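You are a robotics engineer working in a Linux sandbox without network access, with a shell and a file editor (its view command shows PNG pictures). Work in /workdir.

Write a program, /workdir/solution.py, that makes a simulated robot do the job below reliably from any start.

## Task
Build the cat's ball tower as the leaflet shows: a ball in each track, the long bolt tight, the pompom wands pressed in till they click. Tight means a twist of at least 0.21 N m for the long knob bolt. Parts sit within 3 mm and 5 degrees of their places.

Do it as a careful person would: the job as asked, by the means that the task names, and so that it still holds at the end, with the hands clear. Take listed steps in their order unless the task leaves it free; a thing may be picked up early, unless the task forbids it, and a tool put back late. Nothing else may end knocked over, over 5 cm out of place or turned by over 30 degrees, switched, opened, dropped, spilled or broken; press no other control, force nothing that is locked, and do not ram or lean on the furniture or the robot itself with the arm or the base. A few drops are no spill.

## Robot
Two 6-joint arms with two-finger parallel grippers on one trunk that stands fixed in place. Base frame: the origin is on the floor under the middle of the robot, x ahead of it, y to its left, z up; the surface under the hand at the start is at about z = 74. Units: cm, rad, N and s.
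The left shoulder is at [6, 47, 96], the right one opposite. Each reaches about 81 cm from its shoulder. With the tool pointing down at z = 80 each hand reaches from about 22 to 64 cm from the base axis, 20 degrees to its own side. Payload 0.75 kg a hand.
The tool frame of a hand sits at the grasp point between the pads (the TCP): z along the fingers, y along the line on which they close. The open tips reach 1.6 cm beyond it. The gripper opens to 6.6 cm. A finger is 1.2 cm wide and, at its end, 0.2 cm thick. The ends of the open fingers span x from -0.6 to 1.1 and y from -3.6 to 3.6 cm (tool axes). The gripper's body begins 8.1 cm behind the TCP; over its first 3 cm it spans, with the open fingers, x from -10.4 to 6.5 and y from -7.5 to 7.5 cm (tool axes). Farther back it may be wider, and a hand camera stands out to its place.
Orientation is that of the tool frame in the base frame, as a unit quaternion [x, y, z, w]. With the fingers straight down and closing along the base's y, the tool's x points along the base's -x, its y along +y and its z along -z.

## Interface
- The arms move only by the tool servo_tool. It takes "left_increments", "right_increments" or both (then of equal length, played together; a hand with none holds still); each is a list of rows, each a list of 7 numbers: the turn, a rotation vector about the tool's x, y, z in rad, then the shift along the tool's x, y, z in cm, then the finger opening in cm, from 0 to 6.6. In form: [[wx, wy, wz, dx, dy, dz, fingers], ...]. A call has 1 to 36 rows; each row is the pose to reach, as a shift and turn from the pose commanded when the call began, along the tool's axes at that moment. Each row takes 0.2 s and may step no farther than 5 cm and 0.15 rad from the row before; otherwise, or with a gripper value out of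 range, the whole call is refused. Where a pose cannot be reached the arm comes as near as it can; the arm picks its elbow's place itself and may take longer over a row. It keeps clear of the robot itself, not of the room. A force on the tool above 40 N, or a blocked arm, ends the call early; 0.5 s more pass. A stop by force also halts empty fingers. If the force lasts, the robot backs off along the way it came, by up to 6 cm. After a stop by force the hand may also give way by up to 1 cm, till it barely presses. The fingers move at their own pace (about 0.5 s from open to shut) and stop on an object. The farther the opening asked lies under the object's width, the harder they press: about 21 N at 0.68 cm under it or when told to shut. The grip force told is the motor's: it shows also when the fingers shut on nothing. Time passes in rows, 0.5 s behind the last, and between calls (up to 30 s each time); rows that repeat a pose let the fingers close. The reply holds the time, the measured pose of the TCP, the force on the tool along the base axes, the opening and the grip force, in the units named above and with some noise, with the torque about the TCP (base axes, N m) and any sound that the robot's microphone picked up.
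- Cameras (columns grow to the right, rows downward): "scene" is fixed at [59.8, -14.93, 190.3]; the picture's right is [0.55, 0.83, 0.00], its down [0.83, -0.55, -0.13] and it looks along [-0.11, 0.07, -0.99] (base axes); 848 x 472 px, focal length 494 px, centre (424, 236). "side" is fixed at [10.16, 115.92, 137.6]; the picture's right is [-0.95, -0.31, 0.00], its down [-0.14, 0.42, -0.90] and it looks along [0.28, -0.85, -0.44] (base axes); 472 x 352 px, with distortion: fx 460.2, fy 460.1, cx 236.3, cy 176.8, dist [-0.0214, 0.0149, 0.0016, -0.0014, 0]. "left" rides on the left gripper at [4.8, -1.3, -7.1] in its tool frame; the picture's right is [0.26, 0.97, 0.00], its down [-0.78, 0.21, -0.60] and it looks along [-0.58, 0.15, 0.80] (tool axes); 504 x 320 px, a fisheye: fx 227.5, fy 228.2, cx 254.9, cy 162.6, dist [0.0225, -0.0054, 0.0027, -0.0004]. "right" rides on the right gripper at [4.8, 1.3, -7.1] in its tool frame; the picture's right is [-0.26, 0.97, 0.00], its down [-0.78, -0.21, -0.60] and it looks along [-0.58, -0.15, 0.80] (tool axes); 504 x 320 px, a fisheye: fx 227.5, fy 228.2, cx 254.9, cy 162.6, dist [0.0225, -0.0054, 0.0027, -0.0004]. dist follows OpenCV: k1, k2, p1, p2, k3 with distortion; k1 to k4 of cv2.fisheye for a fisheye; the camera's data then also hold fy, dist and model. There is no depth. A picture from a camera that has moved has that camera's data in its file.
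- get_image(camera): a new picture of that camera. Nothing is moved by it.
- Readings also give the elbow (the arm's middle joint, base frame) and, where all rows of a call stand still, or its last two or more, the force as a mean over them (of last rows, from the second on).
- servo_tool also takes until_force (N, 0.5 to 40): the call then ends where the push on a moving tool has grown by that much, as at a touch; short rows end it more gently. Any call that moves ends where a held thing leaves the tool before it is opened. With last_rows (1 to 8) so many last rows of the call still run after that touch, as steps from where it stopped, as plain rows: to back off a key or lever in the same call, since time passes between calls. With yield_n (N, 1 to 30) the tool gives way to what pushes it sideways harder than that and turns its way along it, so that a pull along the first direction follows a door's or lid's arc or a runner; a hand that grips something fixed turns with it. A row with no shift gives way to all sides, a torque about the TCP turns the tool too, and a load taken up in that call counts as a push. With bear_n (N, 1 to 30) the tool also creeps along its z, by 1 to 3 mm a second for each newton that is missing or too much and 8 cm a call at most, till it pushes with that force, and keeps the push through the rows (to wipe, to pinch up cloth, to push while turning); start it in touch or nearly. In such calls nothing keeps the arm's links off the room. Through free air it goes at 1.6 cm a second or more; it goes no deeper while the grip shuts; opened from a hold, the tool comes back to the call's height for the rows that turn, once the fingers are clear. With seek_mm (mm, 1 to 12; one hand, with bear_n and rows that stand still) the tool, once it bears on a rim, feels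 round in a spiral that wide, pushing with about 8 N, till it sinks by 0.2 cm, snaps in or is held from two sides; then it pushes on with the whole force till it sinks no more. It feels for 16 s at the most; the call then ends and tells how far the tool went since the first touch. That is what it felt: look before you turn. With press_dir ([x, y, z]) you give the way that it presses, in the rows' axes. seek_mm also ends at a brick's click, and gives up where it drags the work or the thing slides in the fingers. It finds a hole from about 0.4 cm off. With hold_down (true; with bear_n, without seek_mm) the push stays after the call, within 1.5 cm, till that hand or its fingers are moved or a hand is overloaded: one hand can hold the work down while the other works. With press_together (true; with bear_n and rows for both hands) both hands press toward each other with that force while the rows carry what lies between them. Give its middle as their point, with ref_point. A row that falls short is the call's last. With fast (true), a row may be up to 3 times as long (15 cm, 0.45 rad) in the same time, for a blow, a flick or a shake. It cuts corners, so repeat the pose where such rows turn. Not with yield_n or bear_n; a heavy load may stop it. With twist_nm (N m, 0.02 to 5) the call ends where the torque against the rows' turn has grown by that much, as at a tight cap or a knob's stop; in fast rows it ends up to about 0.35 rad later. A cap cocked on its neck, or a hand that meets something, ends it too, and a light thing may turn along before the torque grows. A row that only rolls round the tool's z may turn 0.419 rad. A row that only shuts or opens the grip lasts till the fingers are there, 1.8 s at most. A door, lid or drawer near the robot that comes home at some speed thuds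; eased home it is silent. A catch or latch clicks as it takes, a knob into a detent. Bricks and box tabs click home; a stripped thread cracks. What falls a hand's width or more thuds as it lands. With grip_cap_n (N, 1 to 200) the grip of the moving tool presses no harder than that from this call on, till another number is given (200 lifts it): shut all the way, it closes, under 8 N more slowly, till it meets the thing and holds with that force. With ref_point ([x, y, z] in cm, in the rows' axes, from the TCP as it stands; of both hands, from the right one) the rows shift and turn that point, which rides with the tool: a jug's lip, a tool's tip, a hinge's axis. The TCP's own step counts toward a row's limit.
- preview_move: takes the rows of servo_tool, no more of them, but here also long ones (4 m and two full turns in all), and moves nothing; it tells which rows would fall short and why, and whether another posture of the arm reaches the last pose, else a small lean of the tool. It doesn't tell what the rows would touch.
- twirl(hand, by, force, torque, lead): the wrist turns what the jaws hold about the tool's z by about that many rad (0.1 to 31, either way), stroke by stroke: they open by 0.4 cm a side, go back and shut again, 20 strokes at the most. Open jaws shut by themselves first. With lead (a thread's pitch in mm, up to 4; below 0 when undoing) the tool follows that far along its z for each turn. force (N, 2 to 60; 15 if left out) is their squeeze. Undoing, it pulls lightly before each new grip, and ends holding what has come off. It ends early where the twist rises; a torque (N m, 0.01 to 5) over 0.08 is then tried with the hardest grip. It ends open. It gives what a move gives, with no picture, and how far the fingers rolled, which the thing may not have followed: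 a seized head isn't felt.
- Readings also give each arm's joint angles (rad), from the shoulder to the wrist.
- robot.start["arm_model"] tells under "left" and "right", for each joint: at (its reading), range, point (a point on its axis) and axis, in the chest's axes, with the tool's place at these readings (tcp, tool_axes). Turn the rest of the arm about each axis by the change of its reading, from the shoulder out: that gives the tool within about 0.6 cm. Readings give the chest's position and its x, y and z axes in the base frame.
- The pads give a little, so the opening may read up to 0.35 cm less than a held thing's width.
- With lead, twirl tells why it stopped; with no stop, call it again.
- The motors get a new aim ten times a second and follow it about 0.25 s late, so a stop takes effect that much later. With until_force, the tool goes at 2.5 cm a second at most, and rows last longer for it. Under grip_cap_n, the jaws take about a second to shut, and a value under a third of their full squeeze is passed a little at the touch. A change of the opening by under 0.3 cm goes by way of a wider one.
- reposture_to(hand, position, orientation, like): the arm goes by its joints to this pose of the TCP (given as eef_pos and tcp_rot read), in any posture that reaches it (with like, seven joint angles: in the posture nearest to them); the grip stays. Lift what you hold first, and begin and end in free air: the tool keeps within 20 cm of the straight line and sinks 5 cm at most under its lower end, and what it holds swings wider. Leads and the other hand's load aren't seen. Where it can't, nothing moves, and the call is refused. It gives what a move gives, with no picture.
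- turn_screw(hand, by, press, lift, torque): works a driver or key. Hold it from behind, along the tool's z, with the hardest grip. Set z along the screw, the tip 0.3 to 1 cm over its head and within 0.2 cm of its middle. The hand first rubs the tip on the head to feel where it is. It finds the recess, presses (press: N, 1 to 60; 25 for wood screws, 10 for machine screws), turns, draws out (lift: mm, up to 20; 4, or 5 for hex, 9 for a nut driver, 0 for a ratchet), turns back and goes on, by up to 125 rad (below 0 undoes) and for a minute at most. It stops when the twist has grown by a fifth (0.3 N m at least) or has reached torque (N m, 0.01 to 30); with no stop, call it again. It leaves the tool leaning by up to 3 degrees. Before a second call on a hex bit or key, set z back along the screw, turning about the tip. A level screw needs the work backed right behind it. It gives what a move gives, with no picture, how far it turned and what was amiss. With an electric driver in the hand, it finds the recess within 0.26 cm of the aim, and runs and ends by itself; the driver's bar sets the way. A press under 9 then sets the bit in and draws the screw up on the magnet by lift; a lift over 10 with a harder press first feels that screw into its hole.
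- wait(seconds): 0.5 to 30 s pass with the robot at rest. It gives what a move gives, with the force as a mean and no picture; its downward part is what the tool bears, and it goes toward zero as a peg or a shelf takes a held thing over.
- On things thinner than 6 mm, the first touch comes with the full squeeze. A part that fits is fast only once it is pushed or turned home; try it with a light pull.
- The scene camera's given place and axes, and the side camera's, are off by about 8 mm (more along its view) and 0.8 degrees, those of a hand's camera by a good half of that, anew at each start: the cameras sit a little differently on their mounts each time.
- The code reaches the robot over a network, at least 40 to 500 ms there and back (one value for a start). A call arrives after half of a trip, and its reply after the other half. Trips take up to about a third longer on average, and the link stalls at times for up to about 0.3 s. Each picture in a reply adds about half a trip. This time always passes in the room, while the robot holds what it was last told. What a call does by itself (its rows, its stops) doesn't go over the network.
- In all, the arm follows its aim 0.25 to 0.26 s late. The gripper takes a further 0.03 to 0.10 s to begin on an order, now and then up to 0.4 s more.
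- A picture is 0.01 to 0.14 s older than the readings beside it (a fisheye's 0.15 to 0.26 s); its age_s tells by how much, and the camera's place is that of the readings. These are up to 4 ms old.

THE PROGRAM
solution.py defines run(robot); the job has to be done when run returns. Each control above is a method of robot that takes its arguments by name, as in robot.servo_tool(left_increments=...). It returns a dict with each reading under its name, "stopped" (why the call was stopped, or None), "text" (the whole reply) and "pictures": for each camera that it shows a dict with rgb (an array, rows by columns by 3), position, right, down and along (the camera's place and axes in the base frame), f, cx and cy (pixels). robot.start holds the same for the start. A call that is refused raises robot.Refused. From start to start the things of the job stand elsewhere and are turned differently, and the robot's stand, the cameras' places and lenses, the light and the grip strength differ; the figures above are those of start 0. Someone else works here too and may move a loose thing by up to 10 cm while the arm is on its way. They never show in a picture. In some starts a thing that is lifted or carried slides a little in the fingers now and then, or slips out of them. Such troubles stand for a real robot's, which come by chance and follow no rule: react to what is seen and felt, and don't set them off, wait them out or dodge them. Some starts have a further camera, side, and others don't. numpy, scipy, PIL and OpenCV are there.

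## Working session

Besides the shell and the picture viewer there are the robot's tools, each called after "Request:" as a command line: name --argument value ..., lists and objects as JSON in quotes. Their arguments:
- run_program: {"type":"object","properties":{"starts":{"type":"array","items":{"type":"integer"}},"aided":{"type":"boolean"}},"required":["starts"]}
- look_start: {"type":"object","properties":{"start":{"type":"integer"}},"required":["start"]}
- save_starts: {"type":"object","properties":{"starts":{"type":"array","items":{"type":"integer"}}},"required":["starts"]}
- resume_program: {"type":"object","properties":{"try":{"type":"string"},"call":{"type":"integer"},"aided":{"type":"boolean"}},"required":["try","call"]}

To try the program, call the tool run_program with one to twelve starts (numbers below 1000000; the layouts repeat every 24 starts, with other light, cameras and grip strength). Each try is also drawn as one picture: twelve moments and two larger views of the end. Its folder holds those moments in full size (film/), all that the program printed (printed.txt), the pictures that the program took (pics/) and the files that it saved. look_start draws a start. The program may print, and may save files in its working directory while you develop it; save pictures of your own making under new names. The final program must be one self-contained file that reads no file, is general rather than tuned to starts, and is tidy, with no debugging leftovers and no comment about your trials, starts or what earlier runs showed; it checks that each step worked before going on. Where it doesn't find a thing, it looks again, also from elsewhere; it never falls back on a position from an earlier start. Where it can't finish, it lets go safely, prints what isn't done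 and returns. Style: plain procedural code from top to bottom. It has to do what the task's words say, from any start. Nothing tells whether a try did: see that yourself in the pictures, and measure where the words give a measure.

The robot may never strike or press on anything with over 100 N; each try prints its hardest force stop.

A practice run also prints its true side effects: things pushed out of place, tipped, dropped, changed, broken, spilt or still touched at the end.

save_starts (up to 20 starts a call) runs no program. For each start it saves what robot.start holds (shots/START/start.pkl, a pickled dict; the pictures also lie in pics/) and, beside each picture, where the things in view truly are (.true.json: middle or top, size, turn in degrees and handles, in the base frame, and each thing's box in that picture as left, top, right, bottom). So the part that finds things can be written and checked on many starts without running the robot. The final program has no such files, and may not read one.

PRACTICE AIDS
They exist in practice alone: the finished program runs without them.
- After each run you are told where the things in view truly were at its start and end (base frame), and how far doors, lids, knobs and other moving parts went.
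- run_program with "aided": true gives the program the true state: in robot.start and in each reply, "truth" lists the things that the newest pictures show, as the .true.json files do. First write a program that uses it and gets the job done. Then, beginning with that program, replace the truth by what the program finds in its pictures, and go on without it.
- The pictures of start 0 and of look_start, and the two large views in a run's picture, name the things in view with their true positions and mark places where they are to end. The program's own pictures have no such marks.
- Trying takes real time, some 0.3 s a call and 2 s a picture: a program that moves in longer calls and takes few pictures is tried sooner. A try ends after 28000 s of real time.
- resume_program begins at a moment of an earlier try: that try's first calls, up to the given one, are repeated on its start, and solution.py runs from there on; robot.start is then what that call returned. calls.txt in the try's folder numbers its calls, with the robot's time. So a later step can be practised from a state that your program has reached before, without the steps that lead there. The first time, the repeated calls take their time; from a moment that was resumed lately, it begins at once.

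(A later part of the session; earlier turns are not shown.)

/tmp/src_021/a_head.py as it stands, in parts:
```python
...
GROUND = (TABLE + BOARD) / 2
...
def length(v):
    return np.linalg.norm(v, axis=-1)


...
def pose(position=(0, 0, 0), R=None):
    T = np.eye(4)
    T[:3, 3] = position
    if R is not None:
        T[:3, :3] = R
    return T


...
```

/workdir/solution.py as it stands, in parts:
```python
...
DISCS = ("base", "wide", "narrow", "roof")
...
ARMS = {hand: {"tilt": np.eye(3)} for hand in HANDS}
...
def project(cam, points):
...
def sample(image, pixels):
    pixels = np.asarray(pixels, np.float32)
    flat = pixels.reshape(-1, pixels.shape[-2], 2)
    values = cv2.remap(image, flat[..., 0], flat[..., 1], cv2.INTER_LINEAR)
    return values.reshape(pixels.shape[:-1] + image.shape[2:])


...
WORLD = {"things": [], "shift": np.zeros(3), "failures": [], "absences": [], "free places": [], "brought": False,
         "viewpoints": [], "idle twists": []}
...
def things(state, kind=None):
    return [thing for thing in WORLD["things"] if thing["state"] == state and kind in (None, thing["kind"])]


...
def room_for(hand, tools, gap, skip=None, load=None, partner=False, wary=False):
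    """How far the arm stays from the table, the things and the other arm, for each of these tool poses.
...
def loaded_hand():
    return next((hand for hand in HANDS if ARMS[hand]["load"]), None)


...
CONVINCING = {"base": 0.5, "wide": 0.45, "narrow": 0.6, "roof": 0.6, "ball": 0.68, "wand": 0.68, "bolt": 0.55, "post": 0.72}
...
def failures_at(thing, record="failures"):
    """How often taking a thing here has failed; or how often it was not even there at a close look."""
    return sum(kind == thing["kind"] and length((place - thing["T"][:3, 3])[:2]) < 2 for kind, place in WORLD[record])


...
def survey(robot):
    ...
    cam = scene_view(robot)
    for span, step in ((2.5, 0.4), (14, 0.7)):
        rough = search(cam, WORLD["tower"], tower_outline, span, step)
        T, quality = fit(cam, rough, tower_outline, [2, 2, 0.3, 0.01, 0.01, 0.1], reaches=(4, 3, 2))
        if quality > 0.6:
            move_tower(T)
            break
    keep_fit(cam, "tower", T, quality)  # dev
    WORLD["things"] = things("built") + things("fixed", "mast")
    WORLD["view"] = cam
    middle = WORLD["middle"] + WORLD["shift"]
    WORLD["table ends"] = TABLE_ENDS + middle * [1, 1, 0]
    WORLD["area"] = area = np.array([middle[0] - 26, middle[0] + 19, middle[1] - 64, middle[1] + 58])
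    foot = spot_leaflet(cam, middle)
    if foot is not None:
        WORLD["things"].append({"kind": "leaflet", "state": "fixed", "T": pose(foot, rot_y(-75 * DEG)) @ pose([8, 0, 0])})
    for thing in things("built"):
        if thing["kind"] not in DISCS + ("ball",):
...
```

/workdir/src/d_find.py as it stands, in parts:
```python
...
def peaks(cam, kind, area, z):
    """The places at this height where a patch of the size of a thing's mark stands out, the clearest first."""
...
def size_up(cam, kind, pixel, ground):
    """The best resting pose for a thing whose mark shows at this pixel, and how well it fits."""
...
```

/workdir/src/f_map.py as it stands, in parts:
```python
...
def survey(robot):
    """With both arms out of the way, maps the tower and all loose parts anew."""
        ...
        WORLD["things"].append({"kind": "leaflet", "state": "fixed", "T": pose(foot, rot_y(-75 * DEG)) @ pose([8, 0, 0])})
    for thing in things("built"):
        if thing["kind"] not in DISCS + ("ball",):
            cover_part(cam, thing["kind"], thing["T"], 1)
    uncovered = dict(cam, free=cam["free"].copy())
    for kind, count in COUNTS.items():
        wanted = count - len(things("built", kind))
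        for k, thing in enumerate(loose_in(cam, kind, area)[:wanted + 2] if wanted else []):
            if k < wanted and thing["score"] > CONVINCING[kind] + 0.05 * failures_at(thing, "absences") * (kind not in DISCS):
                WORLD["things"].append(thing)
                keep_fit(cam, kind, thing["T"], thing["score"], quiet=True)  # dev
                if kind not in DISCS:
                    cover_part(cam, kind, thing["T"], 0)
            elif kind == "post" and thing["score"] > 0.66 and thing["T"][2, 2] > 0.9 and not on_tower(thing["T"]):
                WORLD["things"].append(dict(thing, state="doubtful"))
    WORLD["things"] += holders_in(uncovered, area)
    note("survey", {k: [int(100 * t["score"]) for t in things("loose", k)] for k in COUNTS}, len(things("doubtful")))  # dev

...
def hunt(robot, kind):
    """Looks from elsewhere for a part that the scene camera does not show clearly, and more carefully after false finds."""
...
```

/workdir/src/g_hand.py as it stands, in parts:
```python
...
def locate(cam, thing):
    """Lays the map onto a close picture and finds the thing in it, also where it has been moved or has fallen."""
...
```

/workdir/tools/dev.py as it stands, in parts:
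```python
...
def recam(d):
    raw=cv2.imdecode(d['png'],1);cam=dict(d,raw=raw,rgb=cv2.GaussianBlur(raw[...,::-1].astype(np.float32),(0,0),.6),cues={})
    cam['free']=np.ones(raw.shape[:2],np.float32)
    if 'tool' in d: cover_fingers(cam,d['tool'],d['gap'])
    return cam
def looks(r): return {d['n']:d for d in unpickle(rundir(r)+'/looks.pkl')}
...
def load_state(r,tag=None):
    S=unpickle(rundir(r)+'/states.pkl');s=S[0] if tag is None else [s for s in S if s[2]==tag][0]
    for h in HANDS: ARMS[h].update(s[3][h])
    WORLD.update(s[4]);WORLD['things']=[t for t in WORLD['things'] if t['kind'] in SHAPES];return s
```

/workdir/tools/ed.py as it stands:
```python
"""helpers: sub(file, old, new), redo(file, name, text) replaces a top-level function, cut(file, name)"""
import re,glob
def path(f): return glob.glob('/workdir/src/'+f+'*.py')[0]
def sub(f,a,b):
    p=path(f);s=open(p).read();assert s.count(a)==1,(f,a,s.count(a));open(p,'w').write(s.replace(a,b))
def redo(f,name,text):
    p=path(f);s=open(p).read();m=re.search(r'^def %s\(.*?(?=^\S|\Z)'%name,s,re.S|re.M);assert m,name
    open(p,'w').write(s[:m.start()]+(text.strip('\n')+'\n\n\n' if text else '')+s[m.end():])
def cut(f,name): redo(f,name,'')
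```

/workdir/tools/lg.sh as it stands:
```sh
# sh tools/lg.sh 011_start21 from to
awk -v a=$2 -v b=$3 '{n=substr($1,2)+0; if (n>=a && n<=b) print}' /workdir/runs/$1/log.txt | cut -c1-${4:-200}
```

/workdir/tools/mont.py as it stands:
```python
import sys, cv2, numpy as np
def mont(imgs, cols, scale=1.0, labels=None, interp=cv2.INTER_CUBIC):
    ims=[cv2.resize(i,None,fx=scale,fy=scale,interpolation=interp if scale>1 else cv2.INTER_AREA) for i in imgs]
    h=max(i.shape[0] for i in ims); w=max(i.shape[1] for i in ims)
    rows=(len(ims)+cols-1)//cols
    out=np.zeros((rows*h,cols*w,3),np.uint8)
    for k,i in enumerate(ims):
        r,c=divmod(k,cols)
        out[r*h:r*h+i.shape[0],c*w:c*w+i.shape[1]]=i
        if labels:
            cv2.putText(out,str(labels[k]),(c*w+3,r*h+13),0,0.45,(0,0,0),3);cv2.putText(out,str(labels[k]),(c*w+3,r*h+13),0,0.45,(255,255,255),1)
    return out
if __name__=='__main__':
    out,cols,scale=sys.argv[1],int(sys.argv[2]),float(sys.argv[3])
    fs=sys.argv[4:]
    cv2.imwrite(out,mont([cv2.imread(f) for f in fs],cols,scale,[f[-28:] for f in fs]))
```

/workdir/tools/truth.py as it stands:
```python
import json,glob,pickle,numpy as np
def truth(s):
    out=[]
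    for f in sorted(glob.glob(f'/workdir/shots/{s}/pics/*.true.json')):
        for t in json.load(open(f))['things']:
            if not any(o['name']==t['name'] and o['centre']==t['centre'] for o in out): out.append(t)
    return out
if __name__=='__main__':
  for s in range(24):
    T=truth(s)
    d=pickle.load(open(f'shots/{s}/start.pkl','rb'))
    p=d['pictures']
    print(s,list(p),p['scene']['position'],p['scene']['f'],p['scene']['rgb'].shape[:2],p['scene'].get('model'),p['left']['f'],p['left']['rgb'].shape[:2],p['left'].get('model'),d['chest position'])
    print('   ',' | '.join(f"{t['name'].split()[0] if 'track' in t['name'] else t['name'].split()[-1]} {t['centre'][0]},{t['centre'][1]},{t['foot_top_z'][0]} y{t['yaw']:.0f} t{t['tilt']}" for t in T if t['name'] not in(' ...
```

```bash
cd /workdir && sh tools/lg.sh 021_start183 660 690 170 | grep -v trim; echo; sh tools/lg.sh 021_start172 225 290 170 | grep -v -E "trim|tilt"; python3 tools/near.py 021 2.0 | tail -15; grep -h -i -E "twirl|tight" runs/021_start*/log.txt | cut -c1-200 | head -40
```

```text
[660 1088s] look 184 right
[660 1088s] placing 2.68
[663 1099s] look 185 right
[663 1099s]   fit tower q 0.89 [ 46.09 -16.97  75.97] axis [0.05 0.05 1.  ] [-0.32 -0.23 -0.83 -2.81  2.82 -4.4 ]
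[663 1099s]   tilt right [ 3.62 -0.9  -0.12]
[663 1099s]    part bolt foot [ 2.25 -5.28 21.67] axis [-8.57  6.24] yaw -55.82 F [-17.5  -4.1  -5.5]
[665 1106s] view [-17.23   6.77  26.82]
[666 1106s] look 186 left
[666 1106s]   fit tower q 0.94 [ 46.32 -16.99  77.16] axis [ 0.02 -0.02  1.  ] [-0.09 -0.25  0.36  1.21  1.37 -3.56]
[666 1106s]   tilt left [-4.61  6.21  0.01]
[667 1106s] look 187 right
[667 1106s]   fit tower q 0.87 [ 46.91 -15.84  76.  ] axis [0.01 0.01 1.  ] [-0.57 -0.15 -0.07 -0.42  0.76  1.35]
[667 1106s]   tilt right [ 4.05 -1.66 -0.1 ]
[667 1106s]    part bolt foot [ 1.5  -2.31 18.94] axis [-0.16  0.31] yaw 58.37 F [ 1.1 -0.2  2.1]
[668 1106s] look 188 left
[668 1106s]   fit tower q 0.94 [ 46.86 -17.5   77.45] axis [ 0. -0.  1.] [-0.04  0.04 -0.    0.    0.   -0.09]
[668 1106s]   fit bolt q 0.48 [ 46.28 -13.46 112.47] axis [-0.16  0.29  0.94] [ -2.42   4.4   -1.16 -16.52  -9.08   0.  ]
[668 1106s]   in view 0.9
[668 1106s]   grip [  0.38  -0.   -14.05] [-0.97  0.   -0.23]
[668 1106s]    part bolt foot [ 2.   -3.23 18.83] axis [-9.   16.66] yaw 58.37 F [ 1.1 -0.2  2.1]
[670 1112s] look 189 right
[670 1112s]   fit tower q 0.91 [ 46.7  -15.85  75.91] axis [0. 0. 1.] [-0.53 -0.2  -0.08 -0.03  0.2  -0.17]
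[670 1112s]   tilt right [ 4.08 -1.86 -0.09]
[670 1112s]    part bolt foot [ 0.73 -0.06 18.78] axis [-0.61  0.25] yaw 59.84 F [1.5 0.9 2. ]
[671 1112s] look 190 left
[671 1112s]   fit tower q 0.93 [ 46.88 -17.48  77.45] axis [ 0. -0.  1.] [-0.03  0.06 -0.    0.    0.   -0.07]
[671 1112s]   fit bolt q 0.53 [ 41.74  -6.13 107.91] axis [-0.39  0.66  0.64] [ -5.56   9.69  -5.48 -42.82 -24.79  -0.35]
[671 1112s]   in view 0.3
[671 1112s] TROUBLE the bolt is not to be seen over the tower 
[675 1126s] look 191 scene
[675 1126s]   fit tower q 0.86 [ 47.   -16.34  76.13] axis [-0.02 -0.02  1.  ] 
[675 1126s] survey {'base': [], 'wide': [], 'narrow': [], 'roof': [], 'ball': [], 'wand': [93], 'bolt': [], 'post': []} 0
[675 1126s] placing 2.44
[677 1132s] look 192 right
[677 1132s]   fit tower q 0.38 [ 48.92 -15.21  77.32] axis [-0.01  0.    1.  ] [ 1.92  1.13  0.52 -0.22 -0.44 -1.07]
[677 1132s] TROUBLE the tower is not where it was 
[679 1137s] look 193 scene
[679 1137s]   fit tower q 0.87 [ 47.   -16.34  76.13] axis [-0.02 -0.02  1.  ] 
[679 1137s] survey {'base': [], 'wide': [], 'narrow': [], 'roof': [], 'ball': [], 'wand': [93], 'bolt': [], 'post': []} 0
[679 1137s] set down 1.27 [ 45.87 -55.92  77.75]
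[685 1154s] look 194 scene
[685 1154s]   fit tower q 0.87 [ 47.   -16.33  76.15] axis [-0.02 -0.02  1.  ] 
[685 1154s] survey {'base': [], 'wide': [], 'narrow': [], 'roof': [], 'ball': [], 'wand': [93, 92, 91], 'bolt': [81], 'post': []} 0
[687 1159s] look 195 right
[687 1159s]   fit tower q 0.91 [ 48.94 -13.71  78.16] axis [-0.05 -0.09  1.  ] [ 1.94  2.61  1.36  4.95 -2.73 -2.27]
[687 1159s]   tilt right [-0.84  0.97 -0.11]
[687 1159s]   fit knob q -0.22 [ 48.06 -16.56  98.94] axis [-0.  0.  1.] [ 0.5  -0.46  4.55  0.    0.    0.  ]
[687 1159s] pick bolt right [ 59.   -57.12  75.91] 4.74 lean 58.0 z -14.3 lying
[689 1164s] look 196 right
[689 1164s]   fit bolt q 1.16 [ 59.15 -58.52  76.35] axis [ 0.98 -0.16  0.07] [ 0.16 -1.4   0.44  0.07 -0.08 -1.24]
[689 1164s]   fit bolt q 1.16 [ 59.15 -58.52  76.35] axis [ 0.98 -0.16  0.07] [ 0.16 -1.4   0.44  0.07 -0.08 -1.24]

[236 342s] lower 2.5/9.6 0.2/9.0 0.7/7.7 0.3/6.5 0.3/5.8 0.6/5.1 1.2/3.9 0.6/3.5 0.7/3.1 0.4/2.6 0.9/2.4 0.2/1.1 0.3/1.0 0.2/0.6 0.9/0.2
[237 342s] look 66 left
[237 342s]   fit tower q 0.79 [ 46.26 -26.34  76.56] axis [ 0. -0.  1.] [ 0.03  0.03  0.    0.    0.   -0.  ]
[237 342s]   fit wide q 0.85 [ 0.   -0.32  6.02] axis [-0.03  0.05  1.  ] [-0.08 -0.12  0.6  -3.32 -1.81 -0.43]
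[237 342s]    part wide foot [ 0.08 -0.38  4.05] axis [-1.98  2.85] yaw -0.91 F [0.9 2.1 9. ]
[237 342s]   error [0.01 0.04 0.  ]
[239 344s] look 67 left
[239 344s]   fit tower q 0.75 [ 46.24 -26.35  76.56] axis [-0. -0.  1.] [ 0.01  0.02  0.    0.   -0.    0.04]
[239 344s]   fit wide q 0.83 [ 0.07 -0.2   7.37] axis [-0.   -0.01  1.  ] [ 0.1   0.13 -0.56  3.4   2.09 -0.18]
[239 344s]    part wide foot [ 0.08 -0.18  5.37] axis [-0.13 -0.53] yaw -1.08 F [ 0.7  0.1 -7.6]
[242 347s] look 68 left
[242 347s]   fit tower q 0.82 [ 46.25 -26.34  76.56] axis [ 0. -0.  1.] [ 0.01  0.03  0.    0.    0.   -0.  ]
[242 347s]   fit wide q 0.8 [-0.02 -0.1   6.26] axis [-0.  0.  1.] [-0.01 -0.15 -0.08 -0.32 -0.28 -0.06]
[242 347s]    part wide foot [-0.02 -0.22  4.21] axis [-0.19  0.34] yaw 0.68 F [0.8 1.2 2.9]
[253 356s] lower 4.4/8.1 1.1/6.8 1.1/5.4 0.5/3.6 0.9/3.0 0.4/2.6 0.5/2.6 1.2/2.0 0.6/1.4 0.4/0.8 0.3/0.6 0.4/-0.1
[254 356s] look 69 left
[254 356s]   fit tower q 0.82 [ 46.24 -26.34  76.56] axis [ 0. -0.  1.] [ 0.01  0.03  0.    0.    0.   -0.  ]
[254 356s]   fit wide q 0.85 [0.15 0.26 5.89] axis [-0.02  0.03  1.  ] [-0.02  0.07  0.5  -2.21 -1.14  0.18]
[254 356s]    part wide foot [0.19 0.2  3.9 ] axis [-1.33  1.85] yaw 0.32 F [-4.1 -4.1  5.3]
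[254 356s]   error [-0.03 -0.13 -0.  ]
[256 358s] look 70 left
[256 358s]   fit tower q 0.81 [ 46.24 -26.34  76.56] axis [0. 0. 1.] [ 0.01  0.03  0.   -0.    0.   -0.  ]
[256 358s]   fit wide q 0.84 [0.16 0.46 7.2 ] axis [ 0.   -0.02  1.  ] [ 0.07  0.18 -0.41  2.42  1.28 -0.3 ]
[256 358s]    part wide foot [0.15 0.49 5.2 ] axis [ 0.17 -0.87] yaw 0.03 F [-1.   1.  -7.2]
[259 362s] look 71 left
[259 362s]   fit tower q 0.82 [ 46.23 -26.34  76.56] axis [0. 0. 1.] [ 0.    0.03  0.   -0.    0.   -0.  ]
[259 362s]   fit wide q 0.78 [-0.09 -0.25  6.34] axis [0. 0. 1.] [-0.05 -0.14 -0.07 -0.01  0.06  0.25]
[259 362s]    part wide foot [-0.1  -0.32  4.31] axis [0.01 0.22] yaw 0.72 F [2.  1.1 2.6]
[270 371s] lower 2.0/9.1 0.1/8.5 0.6/8.0 0.9/5.4 1.1/4.2 0.7/3.4 0.5/3.1 0.3/3.0 0.5/1.9 0.6/1.1 0.6/0.8 0.5/-0.3
[271 371s] look 72 left
[271 371s]   fit tower q 0.79 [ 46.26 -26.35  76.56] axis [ 0. -0.  1.] [ 0.03  0.02  0.    0.    0.   -0.  ]
[271 371s]   fit wide q 0.84 [-0.23 -0.03  5.79] axis [-0.03  0.03  1.  ] [-0.01  0.08  0.42 -1.7  -1.28 -0.5 ]
[271 371s]    part wide foot [-0.18 -0.07  3.83] axis [-1.41  2.11] yaw -0.75 F [-1.4 -2.7  3.7]
[271 371s]   error [-0.06 -0.25 -0.  ]
[273 373s] look 73 left
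[273 373s]   fit tower q 0.78 [ 46.25 -26.33  76.56] axis [-0.  0.  1.] [ 0.02  0.03  0.   -0.   -0.   -0.  ]
[273 373s]   fit wide q 0.84 [-0.24  0.06  7.2 ] axis [-0.  0.  1.] [-0.    0.03 -0.46  1.84  1.28  0.18]
[273 373s]    part wide foot [-0.24  0.06  5.2 ] axis [-0.21  0.12] yaw -0.56 F [ 1.3  0.4 -6.8]
[273 373s] TROUBLE the wide does not go into its place 
[277 384s] look 74 scene
[277 384s]   fit tower q 1.06 [ 46.42 -26.46  76.38] axis [ 0. -0.  1.] 
[277 384s] survey {'base': [], 'wide': [50], 'narrow': [85], 'roof': [91], 'ball': [91, 91], 'wand': [91, 89], 'bolt': [], 'post': [93, 93, 93, 93, 92, 91]} 1
[277 384s] placing 0.0
[279 396s] view [-27.37   6.52  20.63]
[280 396s] look 75 left
[280 396s]   fit tower q 0.75 [ 47.62 -24.67  75.77] axis [-0.02 -0.05  1.  ] [ 1.2   1.79 -1.03  2.76 -1.    0.72]
[282 398s] look 76 left
[282 398s]   fit tower q 0.86 [ 47.31 -25.53  75.65] axis [ 0. -0.  1.] [-0.01  0.01  0.    0.    0.   -0.  ]
[282 398s]   fit wide q 0.9 [-0.5  -0.37  9.19] axis [0. 0. 1.] [-0.53 -0.27  0.13 -0.15  0.47 -1.8 ]
[282 398s]    part wide foot [-0.51 -0.37  7.19] axis [0.23 0.02] yaw -2.12 F [2.  2.2 2.9]
[285 401s] look 77 left
[285 401s]   fit tower q 0.89 [ 47.33 -25.54  75.65] axis [ 0. -0.  1.] [ 0.02 -0.    0.    0.    0.   -0.  ]
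[285 401s]   fit wide q 0.87 [ 0.04 -0.38  6.31] axis [0.   0.01 1.  ] [-0.02 -0.15 -0.03 -0.24 -0.01 -1.4 ]
[285 401s]    part wide foot [ 0.04 -0.4   4.31] axis [0.21 0.72] yaw -1.27 F [-3.9 -2.9  0.8]
    1.1 812 r roof 4/5 placing 8.85
172
175
    1.8 783 r roof 4/5 placing 4.6
    1.9 548 r roof 1/3 view [-20.49   9.59  3
177
181
182
183
    1.8 325 r post 5/5 pick ball right [ 31.7
184
185
188
    1.0 793 r roof 4/5 placing 5.91
189
[695 1076s] STATE tighten
[625 938s] STATE tighten
[744 1074s] STATE tighten
[556 1035s] STATE tighten
[684 1215s] STATE tighten
[697 1232s] STATE tighten
[655 1012s] STATE tighten
[751 1254s] STATE tighten
[726 1220s] STATE tighten
[607 1009s] STATE tighten
[746 1157s] STATE tighten
```

```bash
cd /workdir && grep -n -A6 "^def things\|^def loaded_hand" src/*.py | head -30; grep -n "doubtful" src/*.py | cut -c1-150; python3 - <<'E'
import sys; sys.path.insert(0,'tools')
from ed import *
sub('f','''    WORLD["things"] = things("built") + things("fixed", "mast")
''','''    hidden = [dict(thing, state="doubtful") for thing in things("loose") + things("doubtful")
              if loaded_hand() and sample(cam["free"], project(cam, thing["T"][None, :3, 3]))[0] < 0.5]
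    WORLD["things"] = things("built") + things("fixed", "mast") + hidden
''')
sub('f','''            if k < wanted and thing["score"] > CONVINCING[kind] + 0.05 * failures_at(thing, "absences") * (kind not in DISCS):
''','''            doubt = 0.05 * failures_at(thing, "absences") * (kind not in DISCS)
            if k < wanted and thing["score"] > CONVINCING[kind] + doubt:
''')
E
python3 tools/final.py; cp solution.py runs/tidy_022.py; wc solution.py; grep -n -i -E "dev|note\(|keep_(fit|look|state)|pickle|open\(|traceback|truth" solution.py; time OMP_NUM_THREADS=1 python3 tools/fake.py 1 | tail -8
```

```text
src/e_plan.py:13:def things(state, kind=None):
src/e_plan.py-14-    return [thing for thing in WORLD["things"] if thing["state"] == state and kind in (None, thing["kind"])]
src/e_plan.py-15-
src/e_plan.py-16-
src/e_plan.py-17-def solids(kind):
src/e_plan.py-18-    """A thing as hollow cylinders: inner radius, outer radius, bottom, top."""
src/e_plan.py-19-    if kind in HUB:
--
src/e_plan.py:164:def loaded_hand():
src/e_plan.py-165-    return next((hand for hand in HANDS if ARMS[hand]["load"]), None)
src/e_plan.py-166-
src/e_plan.py-167-
src/e_plan.py-168-def empty_first():
src/e_plan.py-169-    return sorted(HANDS, key=lambda hand: ARMS[hand]["load"] is not None)
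src/e_plan.py-170-
src/e_plan.py:2:# A thing is a dict of kind, pose T and state: loose, held, built, fixed, or doubtful for a holder of unknown height.
src/e_plan.py:89:            room = np.minimum(room, np.maximum(gap - 0.3, 0.2 + 0.03 * gap) if thing["state"] == "doubtful" else gap)
src/f_map.py:154:    return [{"kind": "tube", "state": "doubtful", "T": pose(point)} for point in spot_bores(cam, area, top)
src/f_map.py:191:                WORLD["things"].append(dict(thing, state="doubtful"))
src/f_map.py:193:    note("survey", {k: [int(100 * t["score"]) for t in things("loose", k)] for k in COUNTS}, len(things("doubtful")))  # dev
src/f_map.py:250:    for thing in sorted(things("doubtful", "tube"), key=lambda bore: bore["T"][0, 3] < WORLD["tower"][0, 3])[:6]:
unused local find_mount eye
unused local find_mount eye
undefined set()
2593 lines; longest 128 ; over 130: []
  2593  16768 125831 solution.py
743:    The spread says how far the pose may stray from the prior: six deviations, or the inverse of their covariance.
The tower is built.
1 sim 1160s pics 201 calls 535 cpu 164s
real	2m48.245s
user	2m45.421s
sys	0m0.625s
```

```bash
cd /workdir && cat > tools/t.py <<'E'
from dev import *
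import dev
L=looks('021_184');dev.park=lambda *a:None
# the wand's foot must be refused at the close look
s=load_state('021_184',12);dev.scene_view=lambda robot,name='scene':recam(L[183 if name=='scene' else 179]);survey(None)
th={'kind':'post','state':'loose','T':pose([40.62,-51.67,76.82]),'score':.72};WORLD['things'].append(th)
try: locate(recam(L[184]),th);print('taken',th['T'][:3,3])
except Trouble as e: print('refused',e)
# hunt with several numbers of false finds
class R: start={'pictures':{'side':1}}
for misled in (0,2,6):
    s=load_state('021_184',12);survey(None);WORLD['things']=[t for t in WORLD['things'] if not(t['kind']=='post' and t['state']=='loose')]
    WORLD['absences']=[('post',np.zeros(3))]*misled;cnt=[0]
    def ld(*a): cnt[0]+=1;return recam(L[174])
    dev.look_down=ld;t0=time.time();hunt(R,'post');t=things('loose','post')[0];print(misled,cnt,t['T'][:3,3],t['score'],round(time.time()-t0,1))
s=load_state('021_169',12);M=looks('021_169');dev.scene_view=lambda robot,name='scene':recam(M[123]);survey(None);hunt(R,'post');t=things('loose','post')[0];print(t['T'][:3,3],t['score'])
locate(recam(M[128]),t);print(t['T'][:3,3])
E
OMP_NUM_THREADS=1 python3 tools/t.py
```

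```text
refused the post is not where it was seen
0 [0] [45.96 24.47 76.81] 0.6416227739746195 1.2
2 [0] [45.96 24.47 76.81] 0.6416227739746195 1.2
6 [12] [45.96 24.47 76.81] 0.6416227739746195 2.9
[52.37 47.36 76.72] 0.6874470748652175
[52.86 47.44 76.44]
```

```bash
cd /workdir && sed -n 1,12p src/e_plan.py; sed -n 70,100p src/e_plan.py; cat > tools/t.py <<'E'
from dev import *
import dev
L=looks('021_184');dev.park=lambda *a:None
s=load_state('021_184',12)
for n in (1,8,60,133,148,150,152,157,162,164,166,168,170,172,176,178,181,183):
    cam=recam(L[n]);ps=peaks(cam,'post',WORLD['area'],GROUND+2.35)
    print(n,[(k,p[:2],round(size_up(cam,'post',project(cam,p),GROUND)[0],2)) for k,p in enumerate(ps) if length(p[:2]-[37.8,-23])<2.5])
E
OMP_NUM_THREADS=1 python3 tools/t.py
```

```text
# ---------------------------------------------------------------- keeping clear of things
# A thing is a dict of kind, pose T and state: loose, held, built, fixed, or doubtful for a holder of unknown height.

WORLD = {"things": [], "shift": np.zeros(3), "failures": [], "absences": [], "free places": [], "brought": False,
         "viewpoints": [], "idle twists": []}
DICE = np.random.default_rng(0)
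BRUSH = -0.4
# Boxes (least and greatest corner) that the arms stay out of: the robot's own bench, and what adjoins the table's ends.
BENCH = np.array([(-30, -70, 0), (18.5, 70, 86)])
TABLE_ENDS = np.array([[(-200, -200, 0), (200, -69, 250)], [(-10, 60, 0), (200, 200, 89)]])


    If wary, it counts up to 1 cm less round the tower's upper discs, which tip at a touch.
    """
    body = hand_spheres(gap)
    body[:, 3] += 0.7 * (body[:, 3] > 0)
    if load is not None:
        body = np.vstack([body, placed(load["grip"], part_spheres(load["kind"]))])
    spheres = np.concatenate([placed(tools, body), link_spheres(hand, tools)], -2)
    solid = spheres[0, :, 3] > 0
    room = (spheres[..., 2] - spheres[..., 3] - np.where(solid, BOARD, TABLE - 2)).min(-1)
    for least, greatest in [BENCH, *WORLD.get("table ends", [])]:
        outside = length(spheres[..., :3] - np.clip(spheres[..., :3], least, greatest))
        room = np.minimum(room, (outside - spheres[..., 3]).min(-1) - 1)
    low, high = spheres[..., :3].min((0, 1)), spheres[..., :3].max((0, 1))
    for thing in WORLD["things"]:
        centre, size = thing["T"][:3, 3], np.abs(SHAPES[thing["kind"]]).max()
        if thing is not skip and thing["state"] != "held" and length(centre - np.clip(centre, low, high)) < size + 7:
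            gap = distance_to(thing["kind"], thing["T"], spheres)
            if wary and thing["state"] != "loose" and thing["kind"] in DISCS[1:] + ("tower",):
                gap = np.interp(gap, (-0.2, 0.3, 1.2, 100), (BRUSH, -0.15, 0.2, 99))
            room = np.minimum(room, np.maximum(gap - 0.3, 0.2 + 0.03 * gap) if thing["state"] == "doubtful" else gap)
    far = ARMS[other(hand)]
    others = [placed(far["tool"], PALM), link_spheres(other(hand), far["tool"])]
    if not partner:
        others.append(placed(far["tool"], hand_spheres(far["gap"])[::4] + [0, 0, 0, 1]))
        if far["load"]:
            others.append(placed(far["tool"] @ far["load"]["grip"], part_spheres(far["load"]["kind"])))
    return np.minimum(room, between(spheres[:, solid | (np.arange(len(solid)) % 4 == 0)], np.vstack(others)) - 1)


def effort(hand, tools, gap, backs=(), rises=(), **options):
    """A cost for each tool pose, with the ways drawn back and raised from it; infinite where the arm cannot go."""
1 [(41, array([ 39.2, -22.5]), np.float64(0.75)), (51, array([ 35.45, -23.5 ]), np.float64(0.27))]
8 [(45, array([ 38.7 , -22.25]), np.float64(0.75))]
60 [(45, array([ 37.7 , -22.25]), np.float64(0.77))]
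133 [(39, array([ 37.95, -22.5 ]), np.float64(0.8))]
148 [(40, array([ 37.95, -23.  ]), np.float64(0.8))]
150 [(42, array([ 37.95, -23.  ]), np.float64(0.81))]
152 [(40, array([ 37.95, -23.  ]), np.float64(0.78))]
157 [(43, array([ 37.45, -23.5 ]), np.float64(0.79))]
162 [(41, array([ 36.95, -23.75]), np.float64(0.8))]
164 [(43, array([ 36.95, -23.75]), np.float64(0.78))]
166 [(41, array([ 36.95, -23.75]), np.float64(0.81))]
168 [(42, array([ 36.95, -23.75]), np.float64(0.8))]
170 [(41, array([ 36.95, -23.75]), np.float64(0.79))]
172 [(40, array([ 36.95, -23.75]), np.float64(0.79))]
176 [(40, array([ 36.95, -23.75]), np.float64(0.79))]
178 [(45, array([ 36.95, -23.75]), np.float64(0.79))]
181 [(45, array([ 36.95, -23.75]), np.float64(0.8))]
183 [(43, array([ 36.95, -23.75]), np.float64(0.8))]
```

```bash
cd /workdir && python3 - <<'E'
import sys; sys.path.insert(0,'tools')
from ed import *
sub('f','dict(thing, state="doubtful") for thing in things("loose") + things("doubtful")','dict(thing, state="hidden") for thing in things("loose") + things("hidden")')
sub('e','''# A thing is a dict of kind, pose T and state: loose, held, built, fixed, or doubtful for a holder of unknown height.
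''','''# A thing is a dict of kind, pose T and state: loose, held, built, fixed, hidden behind a loaded arm,
# or doubtful for a holder of unknown height.
''')
E
python3 tools/final.py; cp solution.py runs/tidy_022.py; cat > tools/t.py <<'E'
from dev import *
import dev
dev.park=lambda *a:None
L=looks('021_183');s=load_state('021_183',15)
dev.scene_view=lambda robot:recam(L[194]);survey(None);print([(t['kind'],t['state']) for t in WORLD['things'] if t['state']!='built'])
b=things('loose','bolt')[0];b['state']='held';ARMS['right']['load']=b
def sv(robot):
    cam=recam(L[191]);cam['free'][:,560:]=0;return cam
dev.scene_view=sv
for _ in range(2): survey(None);print([(t['kind'],t['state']) for t in WORLD['things'] if t['state']!='built'])
print(room_for('right',ARMS['right']['tool'][None],3))
ARMS['right']['load']=None;dev.scene_view=lambda robot:recam(L[194]);survey(None);print([(t['kind'],t['state']) for t in WORLD['things'] if t['state']!='built'])
E
OMP_NUM_THREADS=1 python3 tools/t.py; python3 -c "import solution"; sed -n 1,22p solution.py; ls; diff runs/tidy_021.py solution.py | grep -c '^[<>]'
```

```text
unused local find_mount eye
unused local find_mount eye
undefined set()
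2594 lines; longest 128 ; over 130: []
[('leaflet', 'fixed'), ('wand', 'loose'), ('wand', 'loose'), ('wand', 'loose'), ('bolt', 'loose'), ('tube', 'fixed')]
[('wand', 'hidden'), ('wand', 'hidden'), ('wand', 'hidden'), ('leaflet', 'fixed'), ('tube', 'fixed')]
[('wand', 'hidden'), ('wand', 'hidden'), ('wand', 'hidden'), ('leaflet', 'fixed'), ('tube', 'fixed')]
[3.65]
[('leaflet', 'fixed'), ('wand', 'loose'), ('wand', 'loose'), ('wand', 'loose'), ('bolt', 'loose'), ('tube', 'fixed')]
"""Builds the cat's ball tower.

Lengths are in cm, angles in rad unless named in degrees, and poses are 4 x 4 matrices in the base frame.
"""
from contextlib import suppress
from itertools import product

import cv2
import numpy as np
from scipy import ndimage
from scipy.optimize import nnls
from scipy.spatial.distance import cdist
from scipy.spatial.transform import Rotation

HANDS = ("left", "right")
UP = np.array([0.0, 0.0, 1.0])
DEG = np.pi / 180
TABLE = 74.0
BOARD = 74.9
GROUND = (TABLE + BOARD) / 2

# Every thing is a stack of cylinders (radius, bottom, top) about its own z.
pics
runs
shots
solution.py
src
src_bak011
src_bak012
start0
tools
v
70
```

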